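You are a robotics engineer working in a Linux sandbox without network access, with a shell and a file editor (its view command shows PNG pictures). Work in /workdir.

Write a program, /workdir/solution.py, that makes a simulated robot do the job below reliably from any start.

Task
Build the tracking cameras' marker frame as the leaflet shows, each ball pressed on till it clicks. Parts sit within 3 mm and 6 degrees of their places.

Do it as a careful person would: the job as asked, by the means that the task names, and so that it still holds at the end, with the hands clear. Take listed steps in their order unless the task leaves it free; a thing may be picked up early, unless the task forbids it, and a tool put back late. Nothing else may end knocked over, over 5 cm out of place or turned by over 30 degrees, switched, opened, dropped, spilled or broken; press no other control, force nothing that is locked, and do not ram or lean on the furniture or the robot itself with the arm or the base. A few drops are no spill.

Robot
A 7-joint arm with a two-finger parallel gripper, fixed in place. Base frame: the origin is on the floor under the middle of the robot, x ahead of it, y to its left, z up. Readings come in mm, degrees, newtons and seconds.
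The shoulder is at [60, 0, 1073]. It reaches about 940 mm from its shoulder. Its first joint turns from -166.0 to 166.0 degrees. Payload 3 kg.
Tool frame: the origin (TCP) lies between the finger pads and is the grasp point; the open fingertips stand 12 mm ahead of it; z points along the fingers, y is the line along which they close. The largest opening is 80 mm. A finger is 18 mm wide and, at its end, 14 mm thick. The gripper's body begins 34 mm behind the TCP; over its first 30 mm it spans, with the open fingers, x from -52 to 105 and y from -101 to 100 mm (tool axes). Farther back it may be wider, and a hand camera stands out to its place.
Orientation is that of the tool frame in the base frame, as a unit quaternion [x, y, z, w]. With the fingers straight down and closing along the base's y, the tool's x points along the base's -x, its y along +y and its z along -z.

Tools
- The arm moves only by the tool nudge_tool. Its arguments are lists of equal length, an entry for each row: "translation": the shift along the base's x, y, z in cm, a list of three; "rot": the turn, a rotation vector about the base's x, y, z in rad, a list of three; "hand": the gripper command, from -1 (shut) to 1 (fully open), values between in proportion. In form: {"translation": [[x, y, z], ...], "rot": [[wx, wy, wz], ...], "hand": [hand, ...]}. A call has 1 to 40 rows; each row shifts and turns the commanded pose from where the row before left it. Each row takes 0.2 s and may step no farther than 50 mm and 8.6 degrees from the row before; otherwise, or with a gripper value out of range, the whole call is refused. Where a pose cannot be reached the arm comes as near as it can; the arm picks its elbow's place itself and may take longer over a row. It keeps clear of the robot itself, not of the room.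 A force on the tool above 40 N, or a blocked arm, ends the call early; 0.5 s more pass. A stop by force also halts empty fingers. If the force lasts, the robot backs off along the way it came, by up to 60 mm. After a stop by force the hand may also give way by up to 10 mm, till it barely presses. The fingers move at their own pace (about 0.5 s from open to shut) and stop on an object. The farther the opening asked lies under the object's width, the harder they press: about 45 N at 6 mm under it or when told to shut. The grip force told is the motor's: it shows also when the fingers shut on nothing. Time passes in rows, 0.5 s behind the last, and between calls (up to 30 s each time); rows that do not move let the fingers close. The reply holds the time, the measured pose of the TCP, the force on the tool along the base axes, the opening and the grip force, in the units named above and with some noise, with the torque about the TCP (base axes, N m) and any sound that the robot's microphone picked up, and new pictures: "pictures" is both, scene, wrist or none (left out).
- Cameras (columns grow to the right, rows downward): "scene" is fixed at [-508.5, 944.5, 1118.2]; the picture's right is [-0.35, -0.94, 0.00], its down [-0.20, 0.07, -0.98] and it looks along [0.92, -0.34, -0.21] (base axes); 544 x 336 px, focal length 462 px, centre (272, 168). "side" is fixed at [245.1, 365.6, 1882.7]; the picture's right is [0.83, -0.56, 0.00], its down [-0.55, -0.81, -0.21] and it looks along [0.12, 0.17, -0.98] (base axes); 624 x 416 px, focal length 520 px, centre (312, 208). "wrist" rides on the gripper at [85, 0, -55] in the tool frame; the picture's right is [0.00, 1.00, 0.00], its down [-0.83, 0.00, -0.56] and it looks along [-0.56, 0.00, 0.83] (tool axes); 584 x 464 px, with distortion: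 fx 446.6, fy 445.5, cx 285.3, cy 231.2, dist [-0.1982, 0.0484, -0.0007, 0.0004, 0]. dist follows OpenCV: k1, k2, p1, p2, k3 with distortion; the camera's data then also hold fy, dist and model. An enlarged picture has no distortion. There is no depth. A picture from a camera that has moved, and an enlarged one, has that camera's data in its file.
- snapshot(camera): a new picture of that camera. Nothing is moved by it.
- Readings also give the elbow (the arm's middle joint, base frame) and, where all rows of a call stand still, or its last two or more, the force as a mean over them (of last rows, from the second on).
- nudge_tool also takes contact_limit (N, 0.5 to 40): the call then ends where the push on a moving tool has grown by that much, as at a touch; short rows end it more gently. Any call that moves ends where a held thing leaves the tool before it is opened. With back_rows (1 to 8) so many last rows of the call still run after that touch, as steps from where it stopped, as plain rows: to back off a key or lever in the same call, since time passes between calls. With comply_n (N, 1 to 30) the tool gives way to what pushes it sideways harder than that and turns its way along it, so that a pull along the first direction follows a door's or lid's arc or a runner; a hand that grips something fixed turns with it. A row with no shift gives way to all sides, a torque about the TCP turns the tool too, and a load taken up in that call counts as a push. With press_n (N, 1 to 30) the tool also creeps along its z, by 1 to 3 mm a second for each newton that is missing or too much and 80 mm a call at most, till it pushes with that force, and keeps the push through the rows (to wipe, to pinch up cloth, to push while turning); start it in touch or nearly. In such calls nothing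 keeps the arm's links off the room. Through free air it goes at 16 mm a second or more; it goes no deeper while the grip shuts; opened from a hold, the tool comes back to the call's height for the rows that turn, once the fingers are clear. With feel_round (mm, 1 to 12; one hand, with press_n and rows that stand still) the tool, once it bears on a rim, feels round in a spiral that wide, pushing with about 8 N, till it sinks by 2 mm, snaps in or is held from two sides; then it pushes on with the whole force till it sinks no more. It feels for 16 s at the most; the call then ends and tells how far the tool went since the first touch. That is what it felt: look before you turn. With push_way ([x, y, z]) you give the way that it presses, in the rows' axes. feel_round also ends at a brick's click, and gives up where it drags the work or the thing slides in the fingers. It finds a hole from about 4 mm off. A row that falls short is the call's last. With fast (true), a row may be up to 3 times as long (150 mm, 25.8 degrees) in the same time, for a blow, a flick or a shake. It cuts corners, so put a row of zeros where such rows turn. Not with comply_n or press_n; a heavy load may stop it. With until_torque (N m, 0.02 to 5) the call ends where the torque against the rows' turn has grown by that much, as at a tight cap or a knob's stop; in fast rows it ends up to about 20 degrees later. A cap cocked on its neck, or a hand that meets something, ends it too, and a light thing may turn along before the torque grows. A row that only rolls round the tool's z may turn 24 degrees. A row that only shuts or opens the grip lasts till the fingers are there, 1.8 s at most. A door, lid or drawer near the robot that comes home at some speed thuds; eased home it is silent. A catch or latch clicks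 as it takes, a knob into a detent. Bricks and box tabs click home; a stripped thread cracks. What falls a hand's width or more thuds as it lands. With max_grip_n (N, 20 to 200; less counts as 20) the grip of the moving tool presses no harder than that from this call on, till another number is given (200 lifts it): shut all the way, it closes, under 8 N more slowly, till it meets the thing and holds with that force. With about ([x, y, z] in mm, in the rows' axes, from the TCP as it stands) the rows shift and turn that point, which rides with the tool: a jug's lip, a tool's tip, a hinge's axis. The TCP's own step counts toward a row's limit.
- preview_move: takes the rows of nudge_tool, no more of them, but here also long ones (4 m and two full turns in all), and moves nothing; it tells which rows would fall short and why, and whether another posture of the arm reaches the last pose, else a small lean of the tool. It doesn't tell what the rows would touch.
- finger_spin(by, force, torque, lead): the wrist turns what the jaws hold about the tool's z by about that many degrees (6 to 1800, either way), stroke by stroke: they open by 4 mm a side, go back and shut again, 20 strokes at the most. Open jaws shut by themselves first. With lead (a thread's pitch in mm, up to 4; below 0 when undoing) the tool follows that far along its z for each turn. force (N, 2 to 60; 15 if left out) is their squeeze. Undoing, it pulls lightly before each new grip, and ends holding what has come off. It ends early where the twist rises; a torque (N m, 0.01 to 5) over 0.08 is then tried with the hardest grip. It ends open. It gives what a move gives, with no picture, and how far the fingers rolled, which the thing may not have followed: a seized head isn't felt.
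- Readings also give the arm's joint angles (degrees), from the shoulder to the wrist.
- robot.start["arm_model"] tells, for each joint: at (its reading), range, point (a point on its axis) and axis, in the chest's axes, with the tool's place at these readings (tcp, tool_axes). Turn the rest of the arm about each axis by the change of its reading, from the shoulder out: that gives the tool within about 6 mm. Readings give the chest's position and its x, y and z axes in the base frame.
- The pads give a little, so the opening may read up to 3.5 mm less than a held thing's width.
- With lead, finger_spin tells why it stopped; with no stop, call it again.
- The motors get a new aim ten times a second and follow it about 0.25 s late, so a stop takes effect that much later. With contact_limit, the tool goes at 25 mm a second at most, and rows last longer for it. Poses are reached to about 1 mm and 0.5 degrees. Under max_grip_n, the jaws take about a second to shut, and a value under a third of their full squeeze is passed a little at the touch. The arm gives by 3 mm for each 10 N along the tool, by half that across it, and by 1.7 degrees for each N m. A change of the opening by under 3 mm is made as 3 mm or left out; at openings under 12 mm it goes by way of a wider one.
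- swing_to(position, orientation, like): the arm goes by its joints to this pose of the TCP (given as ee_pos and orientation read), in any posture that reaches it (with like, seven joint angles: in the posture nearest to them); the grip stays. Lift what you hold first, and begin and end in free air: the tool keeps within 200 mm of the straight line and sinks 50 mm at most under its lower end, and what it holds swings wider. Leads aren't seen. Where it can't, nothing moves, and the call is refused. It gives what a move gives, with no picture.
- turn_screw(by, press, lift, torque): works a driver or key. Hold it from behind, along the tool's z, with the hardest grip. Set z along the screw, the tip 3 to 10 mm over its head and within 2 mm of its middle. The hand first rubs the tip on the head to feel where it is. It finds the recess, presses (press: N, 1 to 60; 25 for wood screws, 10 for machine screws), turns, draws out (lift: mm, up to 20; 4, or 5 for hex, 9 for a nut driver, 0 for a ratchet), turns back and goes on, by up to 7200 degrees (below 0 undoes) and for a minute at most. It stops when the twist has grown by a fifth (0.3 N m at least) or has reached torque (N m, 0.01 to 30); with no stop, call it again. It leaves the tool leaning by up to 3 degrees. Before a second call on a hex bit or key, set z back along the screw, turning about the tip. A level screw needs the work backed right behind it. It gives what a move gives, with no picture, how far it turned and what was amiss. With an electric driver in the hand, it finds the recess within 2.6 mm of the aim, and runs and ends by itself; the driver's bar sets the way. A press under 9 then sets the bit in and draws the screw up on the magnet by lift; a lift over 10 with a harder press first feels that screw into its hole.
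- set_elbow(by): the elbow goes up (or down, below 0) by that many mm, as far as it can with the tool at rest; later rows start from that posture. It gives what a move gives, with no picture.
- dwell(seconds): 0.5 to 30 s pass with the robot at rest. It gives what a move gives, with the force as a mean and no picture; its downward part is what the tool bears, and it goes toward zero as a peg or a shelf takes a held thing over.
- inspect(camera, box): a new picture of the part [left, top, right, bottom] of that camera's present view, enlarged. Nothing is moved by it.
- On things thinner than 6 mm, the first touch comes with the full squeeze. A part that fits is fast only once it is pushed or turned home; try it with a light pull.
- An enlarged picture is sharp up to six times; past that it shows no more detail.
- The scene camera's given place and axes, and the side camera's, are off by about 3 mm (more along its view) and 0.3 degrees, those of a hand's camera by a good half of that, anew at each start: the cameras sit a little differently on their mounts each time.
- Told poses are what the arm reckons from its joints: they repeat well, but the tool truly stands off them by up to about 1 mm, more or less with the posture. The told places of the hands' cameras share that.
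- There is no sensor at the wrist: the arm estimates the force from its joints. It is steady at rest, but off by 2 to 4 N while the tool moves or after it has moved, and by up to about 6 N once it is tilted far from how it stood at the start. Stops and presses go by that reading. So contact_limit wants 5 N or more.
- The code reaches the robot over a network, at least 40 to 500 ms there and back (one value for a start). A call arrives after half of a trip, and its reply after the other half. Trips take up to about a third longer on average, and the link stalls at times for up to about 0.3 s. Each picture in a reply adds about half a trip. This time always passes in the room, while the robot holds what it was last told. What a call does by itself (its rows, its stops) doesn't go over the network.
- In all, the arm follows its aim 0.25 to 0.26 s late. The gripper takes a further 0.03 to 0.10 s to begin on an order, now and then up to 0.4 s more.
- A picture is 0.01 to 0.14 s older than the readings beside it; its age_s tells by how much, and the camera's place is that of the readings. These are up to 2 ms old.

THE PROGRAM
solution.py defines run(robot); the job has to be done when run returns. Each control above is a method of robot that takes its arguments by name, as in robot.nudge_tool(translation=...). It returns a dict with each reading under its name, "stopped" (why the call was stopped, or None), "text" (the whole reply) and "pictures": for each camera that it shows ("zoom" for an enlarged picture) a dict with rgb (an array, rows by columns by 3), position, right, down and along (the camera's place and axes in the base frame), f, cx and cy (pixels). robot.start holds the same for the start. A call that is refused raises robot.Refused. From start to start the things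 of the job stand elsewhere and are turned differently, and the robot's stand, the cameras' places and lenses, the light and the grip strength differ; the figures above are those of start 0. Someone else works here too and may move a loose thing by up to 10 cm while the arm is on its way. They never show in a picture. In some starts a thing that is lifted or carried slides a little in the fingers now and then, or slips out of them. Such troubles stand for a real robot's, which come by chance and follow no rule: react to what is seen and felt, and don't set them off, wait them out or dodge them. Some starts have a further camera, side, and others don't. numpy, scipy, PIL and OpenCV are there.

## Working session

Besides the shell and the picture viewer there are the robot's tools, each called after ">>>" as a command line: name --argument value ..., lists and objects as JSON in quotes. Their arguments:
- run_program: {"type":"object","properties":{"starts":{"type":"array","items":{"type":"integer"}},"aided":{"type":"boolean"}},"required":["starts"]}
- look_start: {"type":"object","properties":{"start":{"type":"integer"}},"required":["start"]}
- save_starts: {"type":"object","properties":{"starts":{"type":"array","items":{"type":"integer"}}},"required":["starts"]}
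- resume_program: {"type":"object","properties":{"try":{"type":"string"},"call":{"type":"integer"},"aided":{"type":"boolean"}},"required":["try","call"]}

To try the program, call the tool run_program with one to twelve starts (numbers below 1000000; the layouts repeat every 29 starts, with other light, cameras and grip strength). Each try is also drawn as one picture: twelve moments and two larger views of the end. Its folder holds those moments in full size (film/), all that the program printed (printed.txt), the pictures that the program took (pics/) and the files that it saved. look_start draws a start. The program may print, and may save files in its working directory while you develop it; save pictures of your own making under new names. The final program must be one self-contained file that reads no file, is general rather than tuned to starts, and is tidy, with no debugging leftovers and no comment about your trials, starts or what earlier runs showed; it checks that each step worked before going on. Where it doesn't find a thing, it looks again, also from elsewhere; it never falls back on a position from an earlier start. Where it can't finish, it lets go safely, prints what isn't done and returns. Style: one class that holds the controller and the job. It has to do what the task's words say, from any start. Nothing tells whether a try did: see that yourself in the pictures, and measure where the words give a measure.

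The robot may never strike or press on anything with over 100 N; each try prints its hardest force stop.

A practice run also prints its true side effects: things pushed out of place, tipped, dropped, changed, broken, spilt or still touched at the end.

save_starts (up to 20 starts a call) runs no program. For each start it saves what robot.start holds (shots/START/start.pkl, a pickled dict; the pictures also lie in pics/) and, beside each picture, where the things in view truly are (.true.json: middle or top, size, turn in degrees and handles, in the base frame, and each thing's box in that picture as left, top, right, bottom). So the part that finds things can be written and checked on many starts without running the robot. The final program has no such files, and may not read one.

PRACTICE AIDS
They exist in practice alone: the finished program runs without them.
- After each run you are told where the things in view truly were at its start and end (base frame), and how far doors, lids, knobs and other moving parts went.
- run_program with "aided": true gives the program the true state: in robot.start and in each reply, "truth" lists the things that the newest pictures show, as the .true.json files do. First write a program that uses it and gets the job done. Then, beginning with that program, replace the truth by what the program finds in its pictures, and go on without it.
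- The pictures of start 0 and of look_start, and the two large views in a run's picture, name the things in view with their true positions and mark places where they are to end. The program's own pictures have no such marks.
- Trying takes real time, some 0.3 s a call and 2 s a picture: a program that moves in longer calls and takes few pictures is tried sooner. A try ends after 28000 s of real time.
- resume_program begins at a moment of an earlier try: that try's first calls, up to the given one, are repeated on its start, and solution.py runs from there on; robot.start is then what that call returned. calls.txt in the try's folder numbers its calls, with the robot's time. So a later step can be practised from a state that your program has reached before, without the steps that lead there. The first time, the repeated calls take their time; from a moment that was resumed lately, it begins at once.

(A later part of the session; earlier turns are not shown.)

>>> run_program --starts '[121,122,123,124,125,126,127,128,129,130,131,132]'

```text
start 121: the program ran to its end; ended at 581 s after 429 calls; force stops 0; side effects: none; picture: runs/032_start121/film.png
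truly, at the start (base frame, mm): corner block middle [360.0, 535.0, 784.0], turned -178.0 degrees; red arm middle [174.0, 768.0, 784.0], turned -152.0 degrees; green arm middle [277.0, 646.0, 784.0], turned 72.0 degrees; green post middle [495.0, 415.0, 823.0], turned -42.0 degrees; blue post middle [535.0, 378.0, 838.0], turned -42.0 degrees; red post middle [671.0, 239.0, 805.0], turned -2.0 degrees; marker ball middle [536.0, 297.0, 811.0], turned -42.0 degrees; marker ball middle [495.0, 334.0, 811.0], turned -42.0 degrees; marker ball middle [454.0, 371.0, 811.0], turned -42.0 degrees
truly, at the end (base frame, mm): corner block middle [341.0, 515.0, 784.0], turned 21.0 degrees; red arm middle [441.0, 554.0, 784.0], turned 21.0 degrees; green arm middle [310.0, 597.0, 784.0], turned 112.0 degrees; green post middle [292.0, 642.0, 821.0], turned -39.0 degrees; blue post middle [342.0, 515.0, 836.0], turned -39.0 degrees; red post middle [506.0, 579.0, 809.0], turned 4.0 degrees; marker ball middle [506.0, 579.0, 849.0], turned -53.0 degrees; marker ball middle [292.0, 642.0, 874.0], turned -54.0 degrees; marker ball middle [342.0, 515.0, 904.0], turned -54.0 degrees; charging plug middle [559.0, 683.0, 778.0], turned 141.0 degrees; marker holder middle [515.0, 356.0, 788.0], turned -42.0 degrees; leaflet middle [417.0, 927.0, 907.0], turned -30.0 degrees; black charging lead middle [793.0, 710.0, 777.0]
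The frame is built.
cpu 110

start 122: the program ran to its end; ended at 1240 s after 652 calls; force stops 0; side effects: none; picture: runs/032_start122/film.png
truly, at the start (base frame, mm): corner block middle [753.0, 325.0, 784.0], turned 95.0 degrees; red arm middle [753.0, 530.0, 784.0], turned -107.0 degrees; green arm middle [894.0, 303.0, 784.0], turned -73.0 degrees; green post middle [769.0, 65.0, 823.0], turned -73.0 degrees; blue post middle [785.0, 12.0, 838.0], turned -73.0 degrees; red post middle [851.0, 144.0, 805.0], turned 56.0 degrees; marker ball middle [743.0, -57.0, 811.0], turned -73.0 degrees; marker ball middle [728.0, -5.0, 811.0], turned -73.0 degrees; marker ball middle [712.0, 48.0, 811.0], turned -73.0 degrees
truly, at the end (base frame, mm): corner block middle [811.0, 223.0, 784.0], turned 123.0 degrees; red arm middle [752.0, 313.0, 784.0], turned 123.0 degrees; green arm middle [738.0, 176.0, 784.0], turned -147.0 degrees; green post middle [697.0, 149.0, 821.0], turned -72.0 degrees; blue post middle [811.0, 223.0, 836.0], turned -57.0 degrees; red post middle [714.0, 370.0, 809.0], turned 29.0 degrees; marker ball middle [714.0, 370.0, 849.0], turned -72.0 degrees; marker ball middle [811.0, 223.0, 904.0], turned -42.0 degrees; marker ball middle [697.0, 149.0, 874.0], turned -57.0 degrees; leaflet middle [1068.0, 484.0, 907.0], turned -89.0 degrees; marker holder middle [756.0, 4.0, 788.0], turned -73.0 degrees; charging plug middle [1028.0, 187.0, 778.0], turned 96.0 degrees
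Setback: the green arm cannot be reached.
Setback: the green arm cannot be reached.
The frame is built.
cpu 263

start 123: the program ran to its end; ended at 881 s after 562 calls; force stops 0; side effects: none; picture: runs/032_start123/film.png
truly, at the start (base frame, mm): corner block middle [498.0, 511.0, 784.0], turned 99.0 degrees; red arm middle [188.0, 778.0, 784.0], turned -58.0 degrees; green arm middle [305.0, 820.0, 784.0], turned -160.0 degrees; green post middle [635.0, 423.0, 823.0], turned -54.0 degrees; blue post middle [667.0, 379.0, 838.0], turned -54.0 degrees; red post middle [562.0, 578.0, 805.0], turned 115.0 degrees; marker ball middle [650.0, 299.0, 811.0], turned -54.0 degrees; marker ball middle [618.0, 344.0, 811.0], turned -54.0 degrees; marker ball middle [586.0, 388.0, 811.0], turned -54.0 degrees; marker holder middle [643.0, 361.0, 788.0], turned -54.0 degrees
truly, at the end (base frame, mm): corner block middle [483.0, 598.0, 784.0], turned 168.0 degrees; red arm middle [379.0, 620.0, 784.0], turned 168.0 degrees; green arm middle [465.0, 514.0, 784.0], turned -102.0 degrees; green post middle [455.0, 466.0, 821.0], turned -56.0 degrees; blue post middle [484.0, 598.0, 836.0], turned -57.0 degrees; red post middle [312.0, 635.0, 809.0], turned 88.0 degrees; marker ball middle [312.0, 635.0, 849.0], turned -27.0 degrees; marker ball middle [455.0, 466.0, 874.0], turned -27.0 degrees; marker ball middle [484.0, 598.0, 904.0], turned -42.0 degrees; charging plug middle [595.0, 789.0, 778.0], turned 141.0 degrees; leaflet middle [429.0, 1000.0, 907.0], turned -33.0 degrees
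Setback: the block has left the fingers.
Setback: the red arm is not where it was.
Setback: the red arm is not where it was.
The frame is built.
cpu 216

start 124: the program ran to its end; ended at 685 s after 458 calls; force stops 0; side effects: none; picture: runs/032_start124/film.png
truly, at the start (base frame, mm): corner block middle [281.0, 527.0, 784.0], turned -133.0 degrees; red arm middle [290.0, 687.0, 784.0], turned -45.0 degrees; green arm middle [133.0, 760.0, 784.0], turned -109.0 degrees; green post middle [551.0, 368.0, 823.0], turned -34.0 degrees; blue post middle [597.0, 337.0, 838.0], turned -34.0 degrees; red post middle [568.0, 509.0, 805.0], turned -105.0 degrees; marker ball middle [609.0, 256.0, 811.0], turned -34.0 degrees; marker ball middle [563.0, 287.0, 811.0], turned -34.0 degrees; marker ball middle [517.0, 318.0, 811.0], turned -34.0 degrees; marker holder middle [580.0, 312.0, 788.0], turned -34.0 degrees
truly, at the end (base frame, mm): corner block middle [320.0, 529.0, 784.0], turned -62.0 degrees; red arm middle [370.0, 434.0, 784.0], turned -62.0 degrees; green arm middle [397.0, 569.0, 784.0], turned 28.0 degrees; green post middle [441.0, 592.0, 821.0], turned -33.0 degrees; blue post middle [321.0, 529.0, 836.0], turned -32.0 degrees; red post middle [403.0, 373.0, 809.0], turned -107.0 degrees; marker ball middle [321.0, 529.0, 904.0], turned -47.0 degrees; marker ball middle [441.0, 592.0, 874.0], turned -47.0 degrees; marker ball middle [403.0, 373.0, 849.0], turned -47.0 degrees; marker holder middle [580.0, 312.0, 788.0], turned -34.0 degrees; charging plug middle [524.0, 718.0, 778.0], turned 141.0 degrees
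Setback: the fingers did not get down to the green arm.
The frame is built.
cpu 111

start 125: the program ran to its end; ended at 886 s after 564 calls; force stops 0; side effects: none; picture: runs/032_start125/film.png
truly, at the start (base frame, mm): corner block middle [523.0, 517.0, 784.0], turned -109.0 degrees; red arm middle [420.0, 623.0, 784.0], turned -96.0 degrees; green arm middle [249.0, 695.0, 784.0], turned -174.0 degrees; green post middle [735.0, 464.0, 823.0], turned -48.0 degrees; blue post middle [772.0, 424.0, 838.0], turned -48.0 degrees; red post middle [672.0, 239.0, 805.0], turned 5.0 degrees; marker ball middle [765.0, 343.0, 811.0], turned -48.0 degrees; marker ball middle [728.0, 383.0, 811.0], turned -48.0 degrees; marker ball middle [691.0, 424.0, 811.0], turned -48.0 degrees
truly, at the end (base frame, mm): corner block middle [522.0, 519.0, 784.0], turned 165.0 degrees; red arm middle [418.0, 546.0, 784.0], turned 166.0 degrees; green arm middle [499.0, 435.0, 784.0], turned -105.0 degrees; green post middle [487.0, 388.0, 821.0], turned -86.0 degrees; blue post middle [522.0, 520.0, 836.0], turned -44.0 degrees; red post middle [352.0, 564.0, 809.0], turned 20.0 degrees; marker ball middle [352.0, 564.0, 849.0], turned -45.0 degrees; marker ball middle [522.0, 520.0, 904.0], turned -29.0 degrees; marker ball middle [487.0, 388.0, 874.0], turned -45.0 degrees; charging plug middle [630.0, 683.0, 778.0], turned 141.0 degrees; leaflet middle [473.0, 931.0, 907.0], turned -62.0 degrees
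Setback: the green post has left the fingers.
The frame is built.
cpu 104

start 126: the program ran to its end; ended at 649 s after 435 calls; force stops 0; side effects: none; picture: runs/032_start126/film.png
truly, at the start (base frame, mm): corner block middle [567.0, 37.0, 784.0], turned 56.0 degrees; red arm middle [569.0, 461.0, 784.0], turned -163.0 degrees; green arm middle [595.0, 275.0, 784.0], turned 38.0 degrees; green post middle [590.0, -152.0, 823.0], turned -99.0 degrees; blue post middle [582.0, -207.0, 838.0], turned -99.0 degrees; red post middle [826.0, -70.0, 805.0], turned 169.0 degrees; marker ball middle [514.0, -252.0, 811.0], turned -99.0 degrees; marker ball middle [522.0, -198.0, 811.0], turned -99.0 degrees; marker ball middle [531.0, -143.0, 811.0], turned -99.0 degrees; marker holder middle [552.0, -202.0, 788.0], turned -99.0 degrees
truly, at the end (base frame, mm): corner block middle [570.0, 34.0, 784.0], turned -2.0 degrees; red arm middle [677.0, 30.0, 784.0], turned -2.0 degrees; green arm middle [572.0, 121.0, 784.0], turned 88.0 degrees; green post middle [573.0, 170.0, 821.0], turned -91.0 degrees; blue post middle [570.0, 34.0, 836.0], turned -92.0 degrees; red post middle [746.0, 27.0, 809.0], turned 152.0 degrees; marker ball middle [746.0, 27.0, 849.0], turned -92.0 degrees; marker ball middle [570.0, 34.0, 904.0], turned -92.0 degrees; marker ball middle [573.0, 170.0, 874.0], turned -106.0 degrees; charging plug middle [828.0, 137.0, 778.0], turned 96.0 degrees; black charging lead middle [1012.0, -9.0, 777.0]; marker holder middle [552.0, -202.0, 788.0], turned -99.0 degrees; leaflet middle [842.0, 413.0, 907.0], turned -88.0 degrees
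The frame is built.
cpu 88

start 127: the program ran to its end; ended at 680 s after 430 calls; force stops 0; side effects: none; picture: runs/032_start127/film.png
truly, at the start (base frame, mm): corner block middle [394.0, 522.0, 784.0], turned 57.0 degrees; red arm middle [138.0, 794.0, 784.0], turned 95.0 degrees; green arm middle [240.0, 645.0, 784.0], turned 94.0 degrees; green post middle [548.0, 530.0, 823.0], turned -6.0 degrees; blue post middle [602.0, 524.0, 838.0], turned -6.0 degrees; red post middle [612.0, 293.0, 805.0], turned -170.0 degrees; marker ball middle [651.0, 458.0, 811.0], turned -6.0 degrees; marker ball middle [596.0, 464.0, 811.0], turned -6.0 degrees; marker ball middle [541.0, 470.0, 811.0], turned -6.0 degrees; marker holder middle [599.0, 494.0, 788.0], turned -6.0 degrees
truly, at the end (base frame, mm): corner block middle [356.0, 483.0, 784.0], turned 61.0 degrees; red arm middle [405.0, 579.0, 784.0], turned 64.0 degrees; green arm middle [281.0, 527.0, 784.0], turned 150.0 degrees; green post middle [239.0, 551.0, 821.0], turned -2.0 degrees; blue post middle [357.0, 484.0, 836.0], turned 1.0 degrees; red post middle [435.0, 641.0, 809.0], turned -158.0 degrees; marker ball middle [357.0, 484.0, 904.0], turned -16.0 degrees; marker ball middle [435.0, 641.0, 849.0], turned -26.0 degrees; marker ball middle [239.0, 551.0, 874.0], turned -2.0 degrees; charging plug middle [524.0, 718.0, 778.0], turned 141.0 degrees; marker holder middle [599.0, 494.0, 788.0], turned -6.0 degrees; leaflet middle [339.0, 911.0, 907.0], turned -42.0 degrees; black charging lead middle [757.0, 745.0, 777.0]
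The frame is built.
cpu 90

start 128: the program ran to its end; ended at 572 s after 430 calls; force stops 0; side effects: none; picture: runs/032_start128/film.png
truly, at the start (base frame, mm): corner block middle [500.0, 427.0, 784.0], turned -162.0 degrees; red arm middle [356.0, 613.0, 784.0], turned -128.0 degrees; green arm middle [253.0, 754.0, 784.0], turned 91.0 degrees; green post middle [713.0, 438.0, 823.0], turned -64.0 degrees; blue post middle [737.0, 388.0, 838.0], turned -64.0 degrees; red post middle [479.0, 608.0, 805.0], turned -117.0 degrees; marker ball middle [708.0, 312.0, 811.0], turned -64.0 degrees; marker ball middle [683.0, 362.0, 811.0], turned -64.0 degrees; marker ball middle [659.0, 411.0, 811.0], turned -64.0 degrees
truly, at the end (base frame, mm): corner block middle [479.0, 429.0, 784.0], turned -60.0 degrees; red arm middle [533.0, 336.0, 784.0], turned -59.0 degrees; green arm middle [553.0, 473.0, 784.0], turned 30.0 degrees; green post middle [595.0, 497.0, 821.0], turned -90.0 degrees; blue post middle [478.0, 429.0, 836.0], turned -59.0 degrees; red post middle [569.0, 277.0, 809.0], turned -116.0 degrees; marker ball middle [569.0, 277.0, 849.0], turned -60.0 degrees; marker ball middle [595.0, 497.0, 874.0], turned -45.0 degrees; marker ball middle [478.0, 429.0, 904.0], turned -60.0 degrees; marker holder middle [710.0, 375.0, 788.0], turned -64.0 degrees
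The frame is built.
cpu 88

start 129: the program ran to its end; ended at 607 s after 381 calls; force stops 0; side effects: none; picture: runs/032_start129/film.png
truly, at the start (base frame, mm): corner block middle [501.0, 402.0, 784.0], turned 86.0 degrees; red arm middle [236.0, 609.0, 784.0], turned -58.0 degrees; green arm middle [407.0, 574.0, 784.0], turned -11.0 degrees; green post middle [633.0, 387.0, 823.0], turned -46.0 degrees; blue post middle [671.0, 347.0, 838.0], turned -46.0 degrees; red post middle [616.0, 188.0, 805.0], turned 66.0 degrees; marker ball middle [666.0, 266.0, 811.0], turned -46.0 degrees; marker ball middle [627.0, 306.0, 811.0], turned -46.0 degrees; marker ball middle [589.0, 345.0, 811.0], turned -46.0 degrees
truly, at the end (base frame, mm): corner block middle [501.0, 402.0, 784.0], turned 86.0 degrees; red arm middle [508.0, 509.0, 784.0], turned 87.0 degrees; green arm middle [413.0, 407.0, 784.0], turned 177.0 degrees; green post middle [364.0, 409.0, 821.0], turned -34.0 degrees; blue post middle [501.0, 402.0, 836.0], turned -48.0 degrees; red post middle [511.0, 577.0, 809.0], turned 63.0 degrees; marker ball middle [511.0, 577.0, 849.0], turned -48.0 degrees; marker ball middle [364.0, 409.0, 874.0], turned -70.0 degrees; marker ball middle [501.0, 402.0, 904.0], turned -63.0 degrees; charging plug middle [595.0, 647.0, 778.0], turned 141.0 degrees; leaflet middle [418.0, 829.0, 907.0], turned -41.0 degrees; marker holder middle [649.0, 326.0, 788.0], turned -46.0 degrees; black charging lead middle [828.0, 675.0, 777.0]
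The frame is built.
cpu 92

start 130: the program ran to its end; ended at 766 s after 444 calls; force stops 0; side effects: none; picture: runs/032_start130/film.png
truly, at the start (base frame, mm): corner block middle [366.0, 633.0, 784.0], turned -70.0 degrees; red arm middle [111.0, 780.0, 784.0], turned -30.0 degrees; green arm middle [390.0, 771.0, 784.0], turned -42.0 degrees; green post middle [482.0, 492.0, 823.0], turned -27.0 degrees; blue post middle [531.0, 467.0, 838.0], turned -27.0 degrees; red post middle [620.0, 514.0, 805.0], turned -129.0 degrees; marker ball middle [552.0, 388.0, 811.0], turned -27.0 degrees; marker ball middle [503.0, 413.0, 811.0], turned -27.0 degrees; marker ball middle [454.0, 438.0, 811.0], turned -27.0 degrees
truly, at the end (base frame, mm): corner block middle [324.0, 578.0, 784.0], turned 16.0 degrees; red arm middle [427.0, 607.0, 784.0], turned 16.0 degrees; green arm middle [300.0, 663.0, 784.0], turned 106.0 degrees; green post middle [287.0, 711.0, 821.0], turned -29.0 degrees; blue post middle [324.0, 578.0, 836.0], turned -29.0 degrees; red post middle [493.0, 627.0, 809.0], turned -112.0 degrees; marker ball middle [287.0, 711.0, 874.0], turned 3.0 degrees; marker ball middle [493.0, 627.0, 849.0], turned -29.0 degrees; marker ball middle [324.0, 578.0, 904.0], turned 1.0 degrees; charging plug middle [524.0, 789.0, 778.0], turned 141.0 degrees; marker holder middle [517.0, 440.0, 788.0], turned -27.0 degrees; black charging lead middle [757.0, 816.0, 777.0]; leaflet middle [363.0, 1028.0, 907.0], turned -46.0 degrees
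The frame is built.
cpu 138

start 131: the program ran to its end; ended at 614 s after 433 calls; force stops 0; side effects: none; picture: runs/032_start131/film.png
truly, at the start (base frame, mm): corner block middle [391.0, 605.0, 784.0], turned 20.0 degrees; red arm middle [111.0, 745.0, 784.0], turned 149.0 degrees; green arm middle [215.0, 572.0, 784.0], turned -70.0 degrees; green post middle [453.0, 489.0, 823.0], turned -28.0 degrees; blue post middle [501.0, 464.0, 838.0], turned -28.0 degrees; red post middle [313.0, 568.0, 805.0], turned 83.0 degrees; marker ball middle [522.0, 385.0, 811.0], turned -28.0 degrees; marker ball middle [473.0, 411.0, 811.0], turned -28.0 degrees; marker ball middle [425.0, 437.0, 811.0], turned -28.0 degrees
truly, at the end (base frame, mm): corner block middle [270.0, 702.0, 784.0], turned 168.0 degrees; red arm middle [165.0, 724.0, 784.0], turned 168.0 degrees; green arm middle [252.0, 616.0, 784.0], turned -102.0 degrees; green post middle [242.0, 569.0, 821.0], turned -42.0 degrees; blue post middle [270.0, 702.0, 836.0], turned -26.0 degrees; red post middle [97.0, 737.0, 809.0], turned 101.0 degrees; marker ball middle [97.0, 737.0, 849.0], turned 4.0 degrees; marker ball middle [242.0, 569.0, 874.0], turned -27.0 degrees; marker ball middle [270.0, 702.0, 904.0], turned -11.0 degrees; leaflet middle [296.0, 976.0, 907.0], turned -33.0 degrees; charging plug middle [453.0, 718.0, 778.0], turned 141.0 degrees
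The frame is built.
cpu 84

start 132: the program ran to its end; ended at 739 s after 482 calls; force stops 0; side effects: none; picture: runs/032_start132/film.png
truly, at the start (base frame, mm): corner block middle [413.0, 653.0, 784.0], turned 134.0 degrees; red arm middle [50.0, 430.0, 784.0], turned 7.0 degrees; green arm middle [99.0, 627.0, 784.0], turned -1.0 degrees; green post middle [484.0, 492.0, 823.0], turned 7.0 degrees; blue post middle [539.0, 498.0, 838.0], turned 7.0 degrees; red post middle [615.0, 624.0, 805.0], turned -107.0 degrees; marker ball middle [601.0, 445.0, 811.0], turned 7.0 degrees; marker ball middle [546.0, 439.0, 811.0], turned 7.0 degrees; marker ball middle [491.0, 432.0, 811.0], turned 7.0 degrees; marker holder middle [542.0, 469.0, 788.0], turned 7.0 degrees
truly, at the end (base frame, mm): corner block middle [372.0, 591.0, 784.0], turned 165.0 degrees; red arm middle [269.0, 619.0, 784.0], turned 165.0 degrees; green arm middle [350.0, 507.0, 784.0], turned -105.0 degrees; green post middle [337.0, 461.0, 821.0], turned 16.0 degrees; blue post middle [372.0, 592.0, 836.0], turned 0.0 degrees; red post middle [203.0, 637.0, 809.0], turned -107.0 degrees; marker ball middle [203.0, 637.0, 849.0], turned -1.0 degrees; marker ball middle [372.0, 592.0, 904.0], turned 0.0 degrees; marker ball middle [337.0, 461.0, 874.0], turned 0.0 degrees; charging plug middle [313.0, 728.0, 778.0], turned -174.0 degrees; leaflet middle [25.0, 800.0, 907.0], turned 7.0 degrees; marker holder middle [542.0, 468.0, 788.0], turned 7.0 degrees; black charging lead middle [458.0, 912.0, 777.0]
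The frame is built.
cpu 96
```

```bash
cd /workdir && ls runs/032_start127 && cut -c1-190 runs/032_start127/trace.txt | grep -v 'grip .* ball' | head -150
```

```text
calls.txt
film
film.png
log.pkl
pics
printed.txt
solution.py
trace.txt
[20 p8] SURVEY cpu 16.6 table 775.8 ll268,838,0 hh599,493,0 bb394,520,0 ra146,711,0 ga244,581,0 bp602,524,6 gp551,531,6 rp614,293,0 fb650,458,22 sb544,471,22 tb595,464,22
[72 p14] CALIB table 774.72 sup 0.94 mount [0.78 0.78 2.66] [-0.05  0.02  0.  ]
[96 p22] SURVEY cpu 3.9 table 774.7 ll270,845,0 hh600,495,0 bb395,522,0 ra147,712,0 ga246,582,0 bp603,525,6 gp550,533,6 rp614,295,0 fb650,460,22 sb542,473,22 tb596,464,22
[96 p22] SITE () () cost 4.8 cpu 25.6 grip [25.46 25.46 15.  ] tilt 0 [394.88 521.58] 57 -> [354.88 481.58] 57
[96 p22] TAKE ('block',) () cost 4.8 cpu 0.0 grip [25.46 25.46 15.  ] tilt 0 [394.88 521.58] 57 -> [354.88 481.58] 57
[133 p23]    loc block 1 d [0.22 1.44 0.  ] 0.02 sup 0.90 z 0.00
[141 p24]    loc block 1 d [-0.32  0.32  0.  ] -0.12 sup 0.93 z 0.00
[145 p24]    width 45.9 F [-0.2, -0.5, 2.2] q [ 58  40   2 104  -2  35 -41]
[158 p25]    loc block 1 d [ 0.32 -0.29  0.  ] 1.61 sup 0.90 z 0.00
[158 p25] TAKE ('red arm',) () cost 0.5 cpu 0.0 grip [54.  0. 16.] tilt 0 [146.92 712.3 ] 96 -> [368.36 504.23] 59
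[165 p26]    loc red arm 1 d [-0.25  1.13  0.  ] -0.23 sup 0.97 z 0.00
[173 p27]    loc red arm 1 d [0.16 0.32 0.  ] 0.04 sup 1.00 z 0.00
[176 p27]    width 25.8 F [0.7, 0.7, -0.6] q [ 84  62   1  62  -1  55 -11]
[186 p27]    rows True 27 z 38/75 dq [  9.   1. -10.  -0.   8.   1.  -5.]
[188 p28]    grip red arm d [0.24 0.57 0.  ] [-0.    0.   -0.07] tcp [54.46 -0.4  15.38] 
[188 p28]    loc block 1 d [-0.03  0.25  0.  ] 0.03 sup 0.93 z 0.00
[190 p29]    grip red arm d [-0.01 -0.02 -0.  ] [ 0.   -0.    0.06] tcp [54.46 -0.43 15.38] 
[190 p29]    loc block 1 d [-0.07 -0.02  0.  ] -0.01 sup 0.96 z 0.00
[192 p30]    grip red arm d [-0.   -0.01 -0.  ] [-0.    0.    0.03] tcp [54.46 -0.46 15.38] 
[192 p30]    loc block 1 d [-0.05  0.07  0.  ] -0.04 sup 0.93 z 0.00
[213 p30]    sink 6.2/6.0 lag -0.1 F [1.6, 0.9, -0.8] drift [-0.1  0.7] from [-0.5  -0.21  0.06] [-0.05  0.06  0.31]
[223 p30]    sink 15.6/18.9 lag 4.3 F [-0.3, -1.7, 7.9] drift [0.1 0.2]
[223 p30]    home True over -0.0 [-0.3, -1.7, 7.9] None
[228 p31]    loc red arm 1 d [ 0.61 -0.23  0.  ] 0.34 sup 1.00 z 0.00
[228 p31] TAKE ('green arm',) () cost 0.3 cpu 0.0 grip [66.  0. 16.] tilt 10 [245.5  582.06] 94 -> [334.67 495.98] 149
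[231 p32]    loc green arm 1 d [0.81 1.76 0.  ] -0.19 sup 0.90 z 0.00
[238 p33]    loc green arm 1 d [-0.39  0.22  0.  ] 0.06 sup 0.87 z 0.00
[241 p33]    width 25.8 F [0.3, -1.5, -0.9] q [ 74  48   2  87  -6  54 -15]
[248 p33]    rows True 12 z 26/75 dq [-7.  0.  8.  0. -5.  1.  4.]
[249 p34]    grip green arm d [-0.61  0.98 -0.  ] [-0.   -0.   -0.19] tcp [66.4  -0.23 15.28] 
[249 p34]    loc block 1 d [ 0.82 -0.34  0.  ] 0.08 sup 0.91 z 0.00
[251 p35]    grip green arm d [-0.01 -0.07  0.  ] [ 0.   -0.    0.16] tcp [66.41 -0.35 15.28] 
[251 p35]    loc block 1 d [-0.6  -0.12  0.  ] -0.08 sup 0.95 z 0.00
[253 p36]    grip green arm d [-0.   -0.03  0.  ] [ 0.   -0.    0.05] tcp [66.41 -0.38 15.28] 
[253 p36]    loc block 1 d [ 0.17 -0.02  0.  ] 0.03 sup 0.95 z 0.00
[275 p36]    sink 7.1/6.0 lag -0.3 F [-0.7, -0.2, -1.4] drift [-0.2  0. ] from [-0.67  0.16 -0.41] [-0.35 -0.09  0.07]
[284 p36]    sink 14.2/17.5 lag 3.5 F [-1.4, -2.2, 7.6] drift [0.  0.3]
[284 p36]    home True over 0.2 [-1.4, -2.2, 7.6] None
[289 p37]    loc green arm 1 d [-0.83 -0.37  0.  ] 0.21 sup 0.92 z 0.00
[289 p37] TAKE ('blue post',) () cost 0.1 cpu 0.0 grip [ 0.  0. 89.] tilt 10 [603.18 525.2 ] -21 -> [356.09 483.52] -16
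[296 p38]    loc blue post 1 d [-0.26 -0.73  0.  ] -0.00 sup 0.98 z 6.00
[302 p39]    loc blue post 1 d [ 0.24 -0.38  0.  ] -0.00 sup 1.00 z 6.00
[306 p39]    width 16.3 F [-0.1, 0.2, -0.9] q [  44   48    2   76  -14   52 -105]
[317 p39]    rows True 20 z 38/75 dq [-6.  0.  6. -0. -2.  0.  1.]
[318 p40]    grip blue post d [-0.33  0.02  0.  ] [ 0.28  0.   -0.  ] tcp [ 0.21  0.29 88.38] 
[318 p40]    loc block 1 d [ 0.23 -0.29  0.  ] 0.05 sup 0.83 z 0.00
[321 p41]    grip blue post d [ 0.04  0.02 -0.  ] [ 0.04 -0.    0.  ] tcp [ 0.17  0.33 88.38] 
[321 p41]    loc block 1 d [ 0.07 -0.13  0.  ] 0.02 sup 0.88 z 0.00
[324 p42]    grip blue post d [ 0.02 -0.    0.  ] [-0.03  0.    0.  ] tcp [ 0.14  0.29 88.38] 
[324 p42]    loc block 1 d [-0.12  0.15  0.  ] 0.01 sup 0.89 z 0.00
[347 p42]    sink 7.1/6.0 lag 0.1 F [-0.7, -0.2, 0.0] drift [ 0.5 -0.1] from [-0.67 -0.22 -0.69] [-0.3   0.24  0.22]
[354 p42]    sink 10.1/13.2 lag 4.0 F [-0.7, -1.2, 7.3] drift [-0.1  0.4]
[354 p42]    home True over 0.1 [-0.7, -1.2, 7.3] None
[359 p43]    loc blue post 1 d [0.21 0.24 0.  ] -0.00 sup 0.99 z 4.00
[359 p43] TAKE ('green post',) () cost 0.0 cpu 0.0 grip [ 0.  0. 59.] tilt 10 [549.55 532.71] -111 -> [239.33 553.83] -106
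[364 p44]    loc green post 1 d [ 2.97 -1.02  0.  ] 0.00 sup 0.86 z 6.00
[371 p45]    loc green post 1 d [ 0.13 -0.06  0.  ] 0.00 sup 0.84 z 6.00
[374 p45]    width 16.2 F [-0.4, 0.5, 0.7] q [ 48  52   0  71  -4  66 -19]
[384 p45]    rows True 25 z 38/75 dq [-9.  0. 10.  0. -5. -0.  3.]
[385 p46]    grip green post d [-0.94 -0.91 -0.  ] [-0.02  0.01  0.  ] tcp [ 0.22  0.26 59.39] 
[385 p46]    loc green arm 1 d [-0.32 -0.69  0.  ] 0.30 sup 0.96 z 0.00
[387 p47]    grip green post d [-0.02 -0.   -0.  ] [ 0.02 -0.   -0.  ] tcp [ 0.23  0.28 59.39] 
[387 p47]    loc green arm 1 d [-0.11  0.13  0.  ] -0.03 sup 0.95 z 0.00
[390 p48]    grip green post d [ 0.08 -0.01 -0.  ] [ 0.01 -0.   -0.  ] tcp [ 0.16  0.3  59.39] 
[390 p48]    loc green arm 1 d [-0.1   0.54  0.  ] -0.10 sup 0.96 z 0.00
[407 p48]    sink 7.0/6.0 lag 0.3 F [-0.3, 0.7, -0.8] drift [-0.5 -0.7] from [-0.07 -0.06 -0.8 ] [-0.29  0.05  0.25]
[414 p48]    sink 10.7/13.2 lag 3.6 F [-0.6, -1.5, 6.6] drift [0.4 0.8]
[414 p48]    home True over -0.5 [-0.6, -1.5, 6.6] None
[420 p49]    loc green post 1 d [ 1.16 -0.41  0.  ] -0.00 sup 1.00 z 4.00
[420 p49] TAKE ('red post',) () cost 0.5 cpu 0.0 grip [ 0.  0. 34.] tilt 10 [614.32 294.6 ] -60 -> [446.5  634.43] -61
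[425 p50]    loc red post 1 d [-0.02 -2.56  0.  ] -0.00 sup 1.00 z 0.00
[432 p51]    loc red post 1 d [ 0.05 -0.32  0.  ] 0.00 sup 1.00 z 0.00
[435 p51]    width 16.2 F [1.2, -0.5, -0.9] q [ 31  36  -1 109 -16  36 -77]
[447 p51]    rows True 30 z 26/75 dq [-4.  1.  7. -1. -5.  1.  3.]
[448 p52]    grip red post d [  0.02   0.39 -20.98] [ 0.04 -0.   -0.  ] tcp [-0.32 -0.35 55.17] LOOSE
[448 p52]    loc red arm 1 d [ 0.17 -0.17  0.  ] 5.07 sup 0.99 z 0.00
[451 p53]    grip red post d [ 0.02 -0.02  0.  ] [ 0.01  0.   -0.  ] tcp [-0.34 -0.31 55.17] 
[451 p53]    loc red arm 1 d [0.08 0.28 0.  ] 0.02 sup 1.00 z 0.00
[454 p54]    grip red post d [-0.24  0.    0.  ] [ 0.01  0.   -0.  ] tcp [-0.1  -0.3  55.17] 
[454 p54]    loc red arm 1 d [ 0.07 -0.27  0.  ] -0.01 sup 1.00 z 0.00
[476 p54]    sink 6.5/6.0 lag 0.1 F [0.3, 0.2, 1.6] drift [-0.2  0.2] from [0.31 0.13 0.32] [-0.13 -0.04 -0.05]
[483 p54]    sink 11.0/14.8 lag 3.1 F [0.1, -0.9, 6.5] drift [0.1 0.4]
[483 p54]    home True over 0.8 [0.1, -0.9, 6.5] None
[488 p55]    loc red post 1 d [0.02 0.23 0.  ] -0.00 sup 0.97 z 4.00
[488 p55] TAKE ('first ball',) () cost 0.6 cpu 0.0 grip [ 0.   0.  18.5] tilt 10 [650.43 459.58] -21 -> [356.41 483.53] -31
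[493 p56]    loc first ball 1 d [ 0.79 -0.54  0.  ] -0.00 sup 1.00 z 22.00
[500 p57]    loc first ball 1 d [-0.18 -0.25  0.  ] -0.00 sup 0.99 z 22.00
[503 p57]    width 22.5 F [0.6, 0.0, -0.6] q [  38   52    2   79  -14   45 -110]
[514 p57]    rows True 25 z 60/176 dq [-6.  0.  7. -0. -2.  0.  1.]
[516 p58]    loc blue post 1 d [0.74 0.38 0.  ] 0.00 sup 0.93 z 4.00
[520 p59]    loc blue post 1 d [-0.14 -0.09  0.  ] 0.00 sup 0.94 z 4.00
[523 p60]    loc blue post 1 d [-0.16 -0.    0.  ] 0.00 sup 0.97 z 4.00
[546 p60]    sink 6.0/6.0 lag 1.7 F [-0.4, -0.6, 3.2] drift [-0.4  0.6] from [ 0.47 -0.58 -0.94] [ 0.56  0.2  -0.22]
[549 p60]    home True over -0.4 [-1.8, -1.5, 7.9] snap
[555 p61]    loc first ball 1 d [0.34 0.27 0.  ] 0.00 sup 0.99 z 115.00
[555 p61] TAKE ('second ball',) () cost 0.6 cpu 0.0 grip [ 0.   0.  18.5] tilt 10 [542.46 473.07] -36 -> [239.61 553.27] -31
[557 p62]    loc second ball 1 d [ 0.6  -2.66  0.  ] -0.00 sup 0.94 z 22.00
[564 p63]    loc second ball 1 d [-0.19 -0.21  0.  ] -0.00 sup 0.97 z 22.00
[568 p63]    width 23.0 F [0.5, -0.3, 0.4] q [ 48  41  -2  99 -13  40 -88]
[581 p63]    rows True 26 z 61/146 dq [-6.  0.  6. -0. -2.  0.  1.]
[582 p64]    loc green post 1 d [0.06 1.17 0.  ] -0.00 sup 0.90 z 4.00
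[585 p65]    loc green post 1 d [-0.14  0.21  0.  ] -0.00 sup 0.98 z 4.00
[588 p66]    loc green post 1 d [0.07 0.02 0.  ] -0.00 sup 0.97 z 4.00
[599 p66]    sink 6.6/6.0 lag 0.7 F [0.7, 0.2, 0.0] drift [-0.2  0.2] from [ 0.12 -0.13 -0.4 ] [ 0.02  0.17 -0.38]
[606 p66]    home True over -0.1 [0.2, -2.0, 14.8] snap
[612 p67]    loc second ball 1 d [-0.04 -0.4   0.  ] -0.00 sup 0.61 z 85.00
[612 p67] TAKE ('third ball',) () cost 1.0 cpu 0.0 grip [ 0.   0.  18.5] tilt 10 [596.34 464.32] 159 -> [434.94 641.07] 139
[617 p68]    loc third ball 1 d [ 0.47 -0.59  0.  ] 0.00 sup 0.96 z 22.00
[623 p69]    loc third ball 1 d [ 0.3  -0.07  0.  ] 0.00 sup 0.97 z 22.00
[627 p69]    width 22.6 F [-0.4, 0.1, -0.4] q [39 50  0 81 10 55 54]
[636 p69]    rows True 20 z 38/121 dq [-0. -0.  0.  0. -0. -0. -0.]
[637 p70]    loc red post 1 d [0.69 0.29 0.  ] 0.00 sup 1.00 z 4.00
[640 p71]    loc red post 1 d [ 0.13 -0.09  0.  ] 0.00 sup 1.00 z 4.00
[644 p72]    loc red post 1 d [-0.2  -0.12  0.  ] -0.00 sup 1.00 z 4.00
[660 p72]    sink 6.0/6.0 lag 0.2 F [-0.9, 1.9, 0.7] drift [-0.3  0. ] from [-0.07 -0.13  0.5 ] [0.01 0.07 0.23]
[672 p72]    home True over -0.3 [-3.1, -1.7, 16.8] snap
[677 p73]    loc third ball 1 d [ 0.22 -0.02  0.  ] 0.00 sup 0.99 z 60.00
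The frame is built.
cpu 90
```

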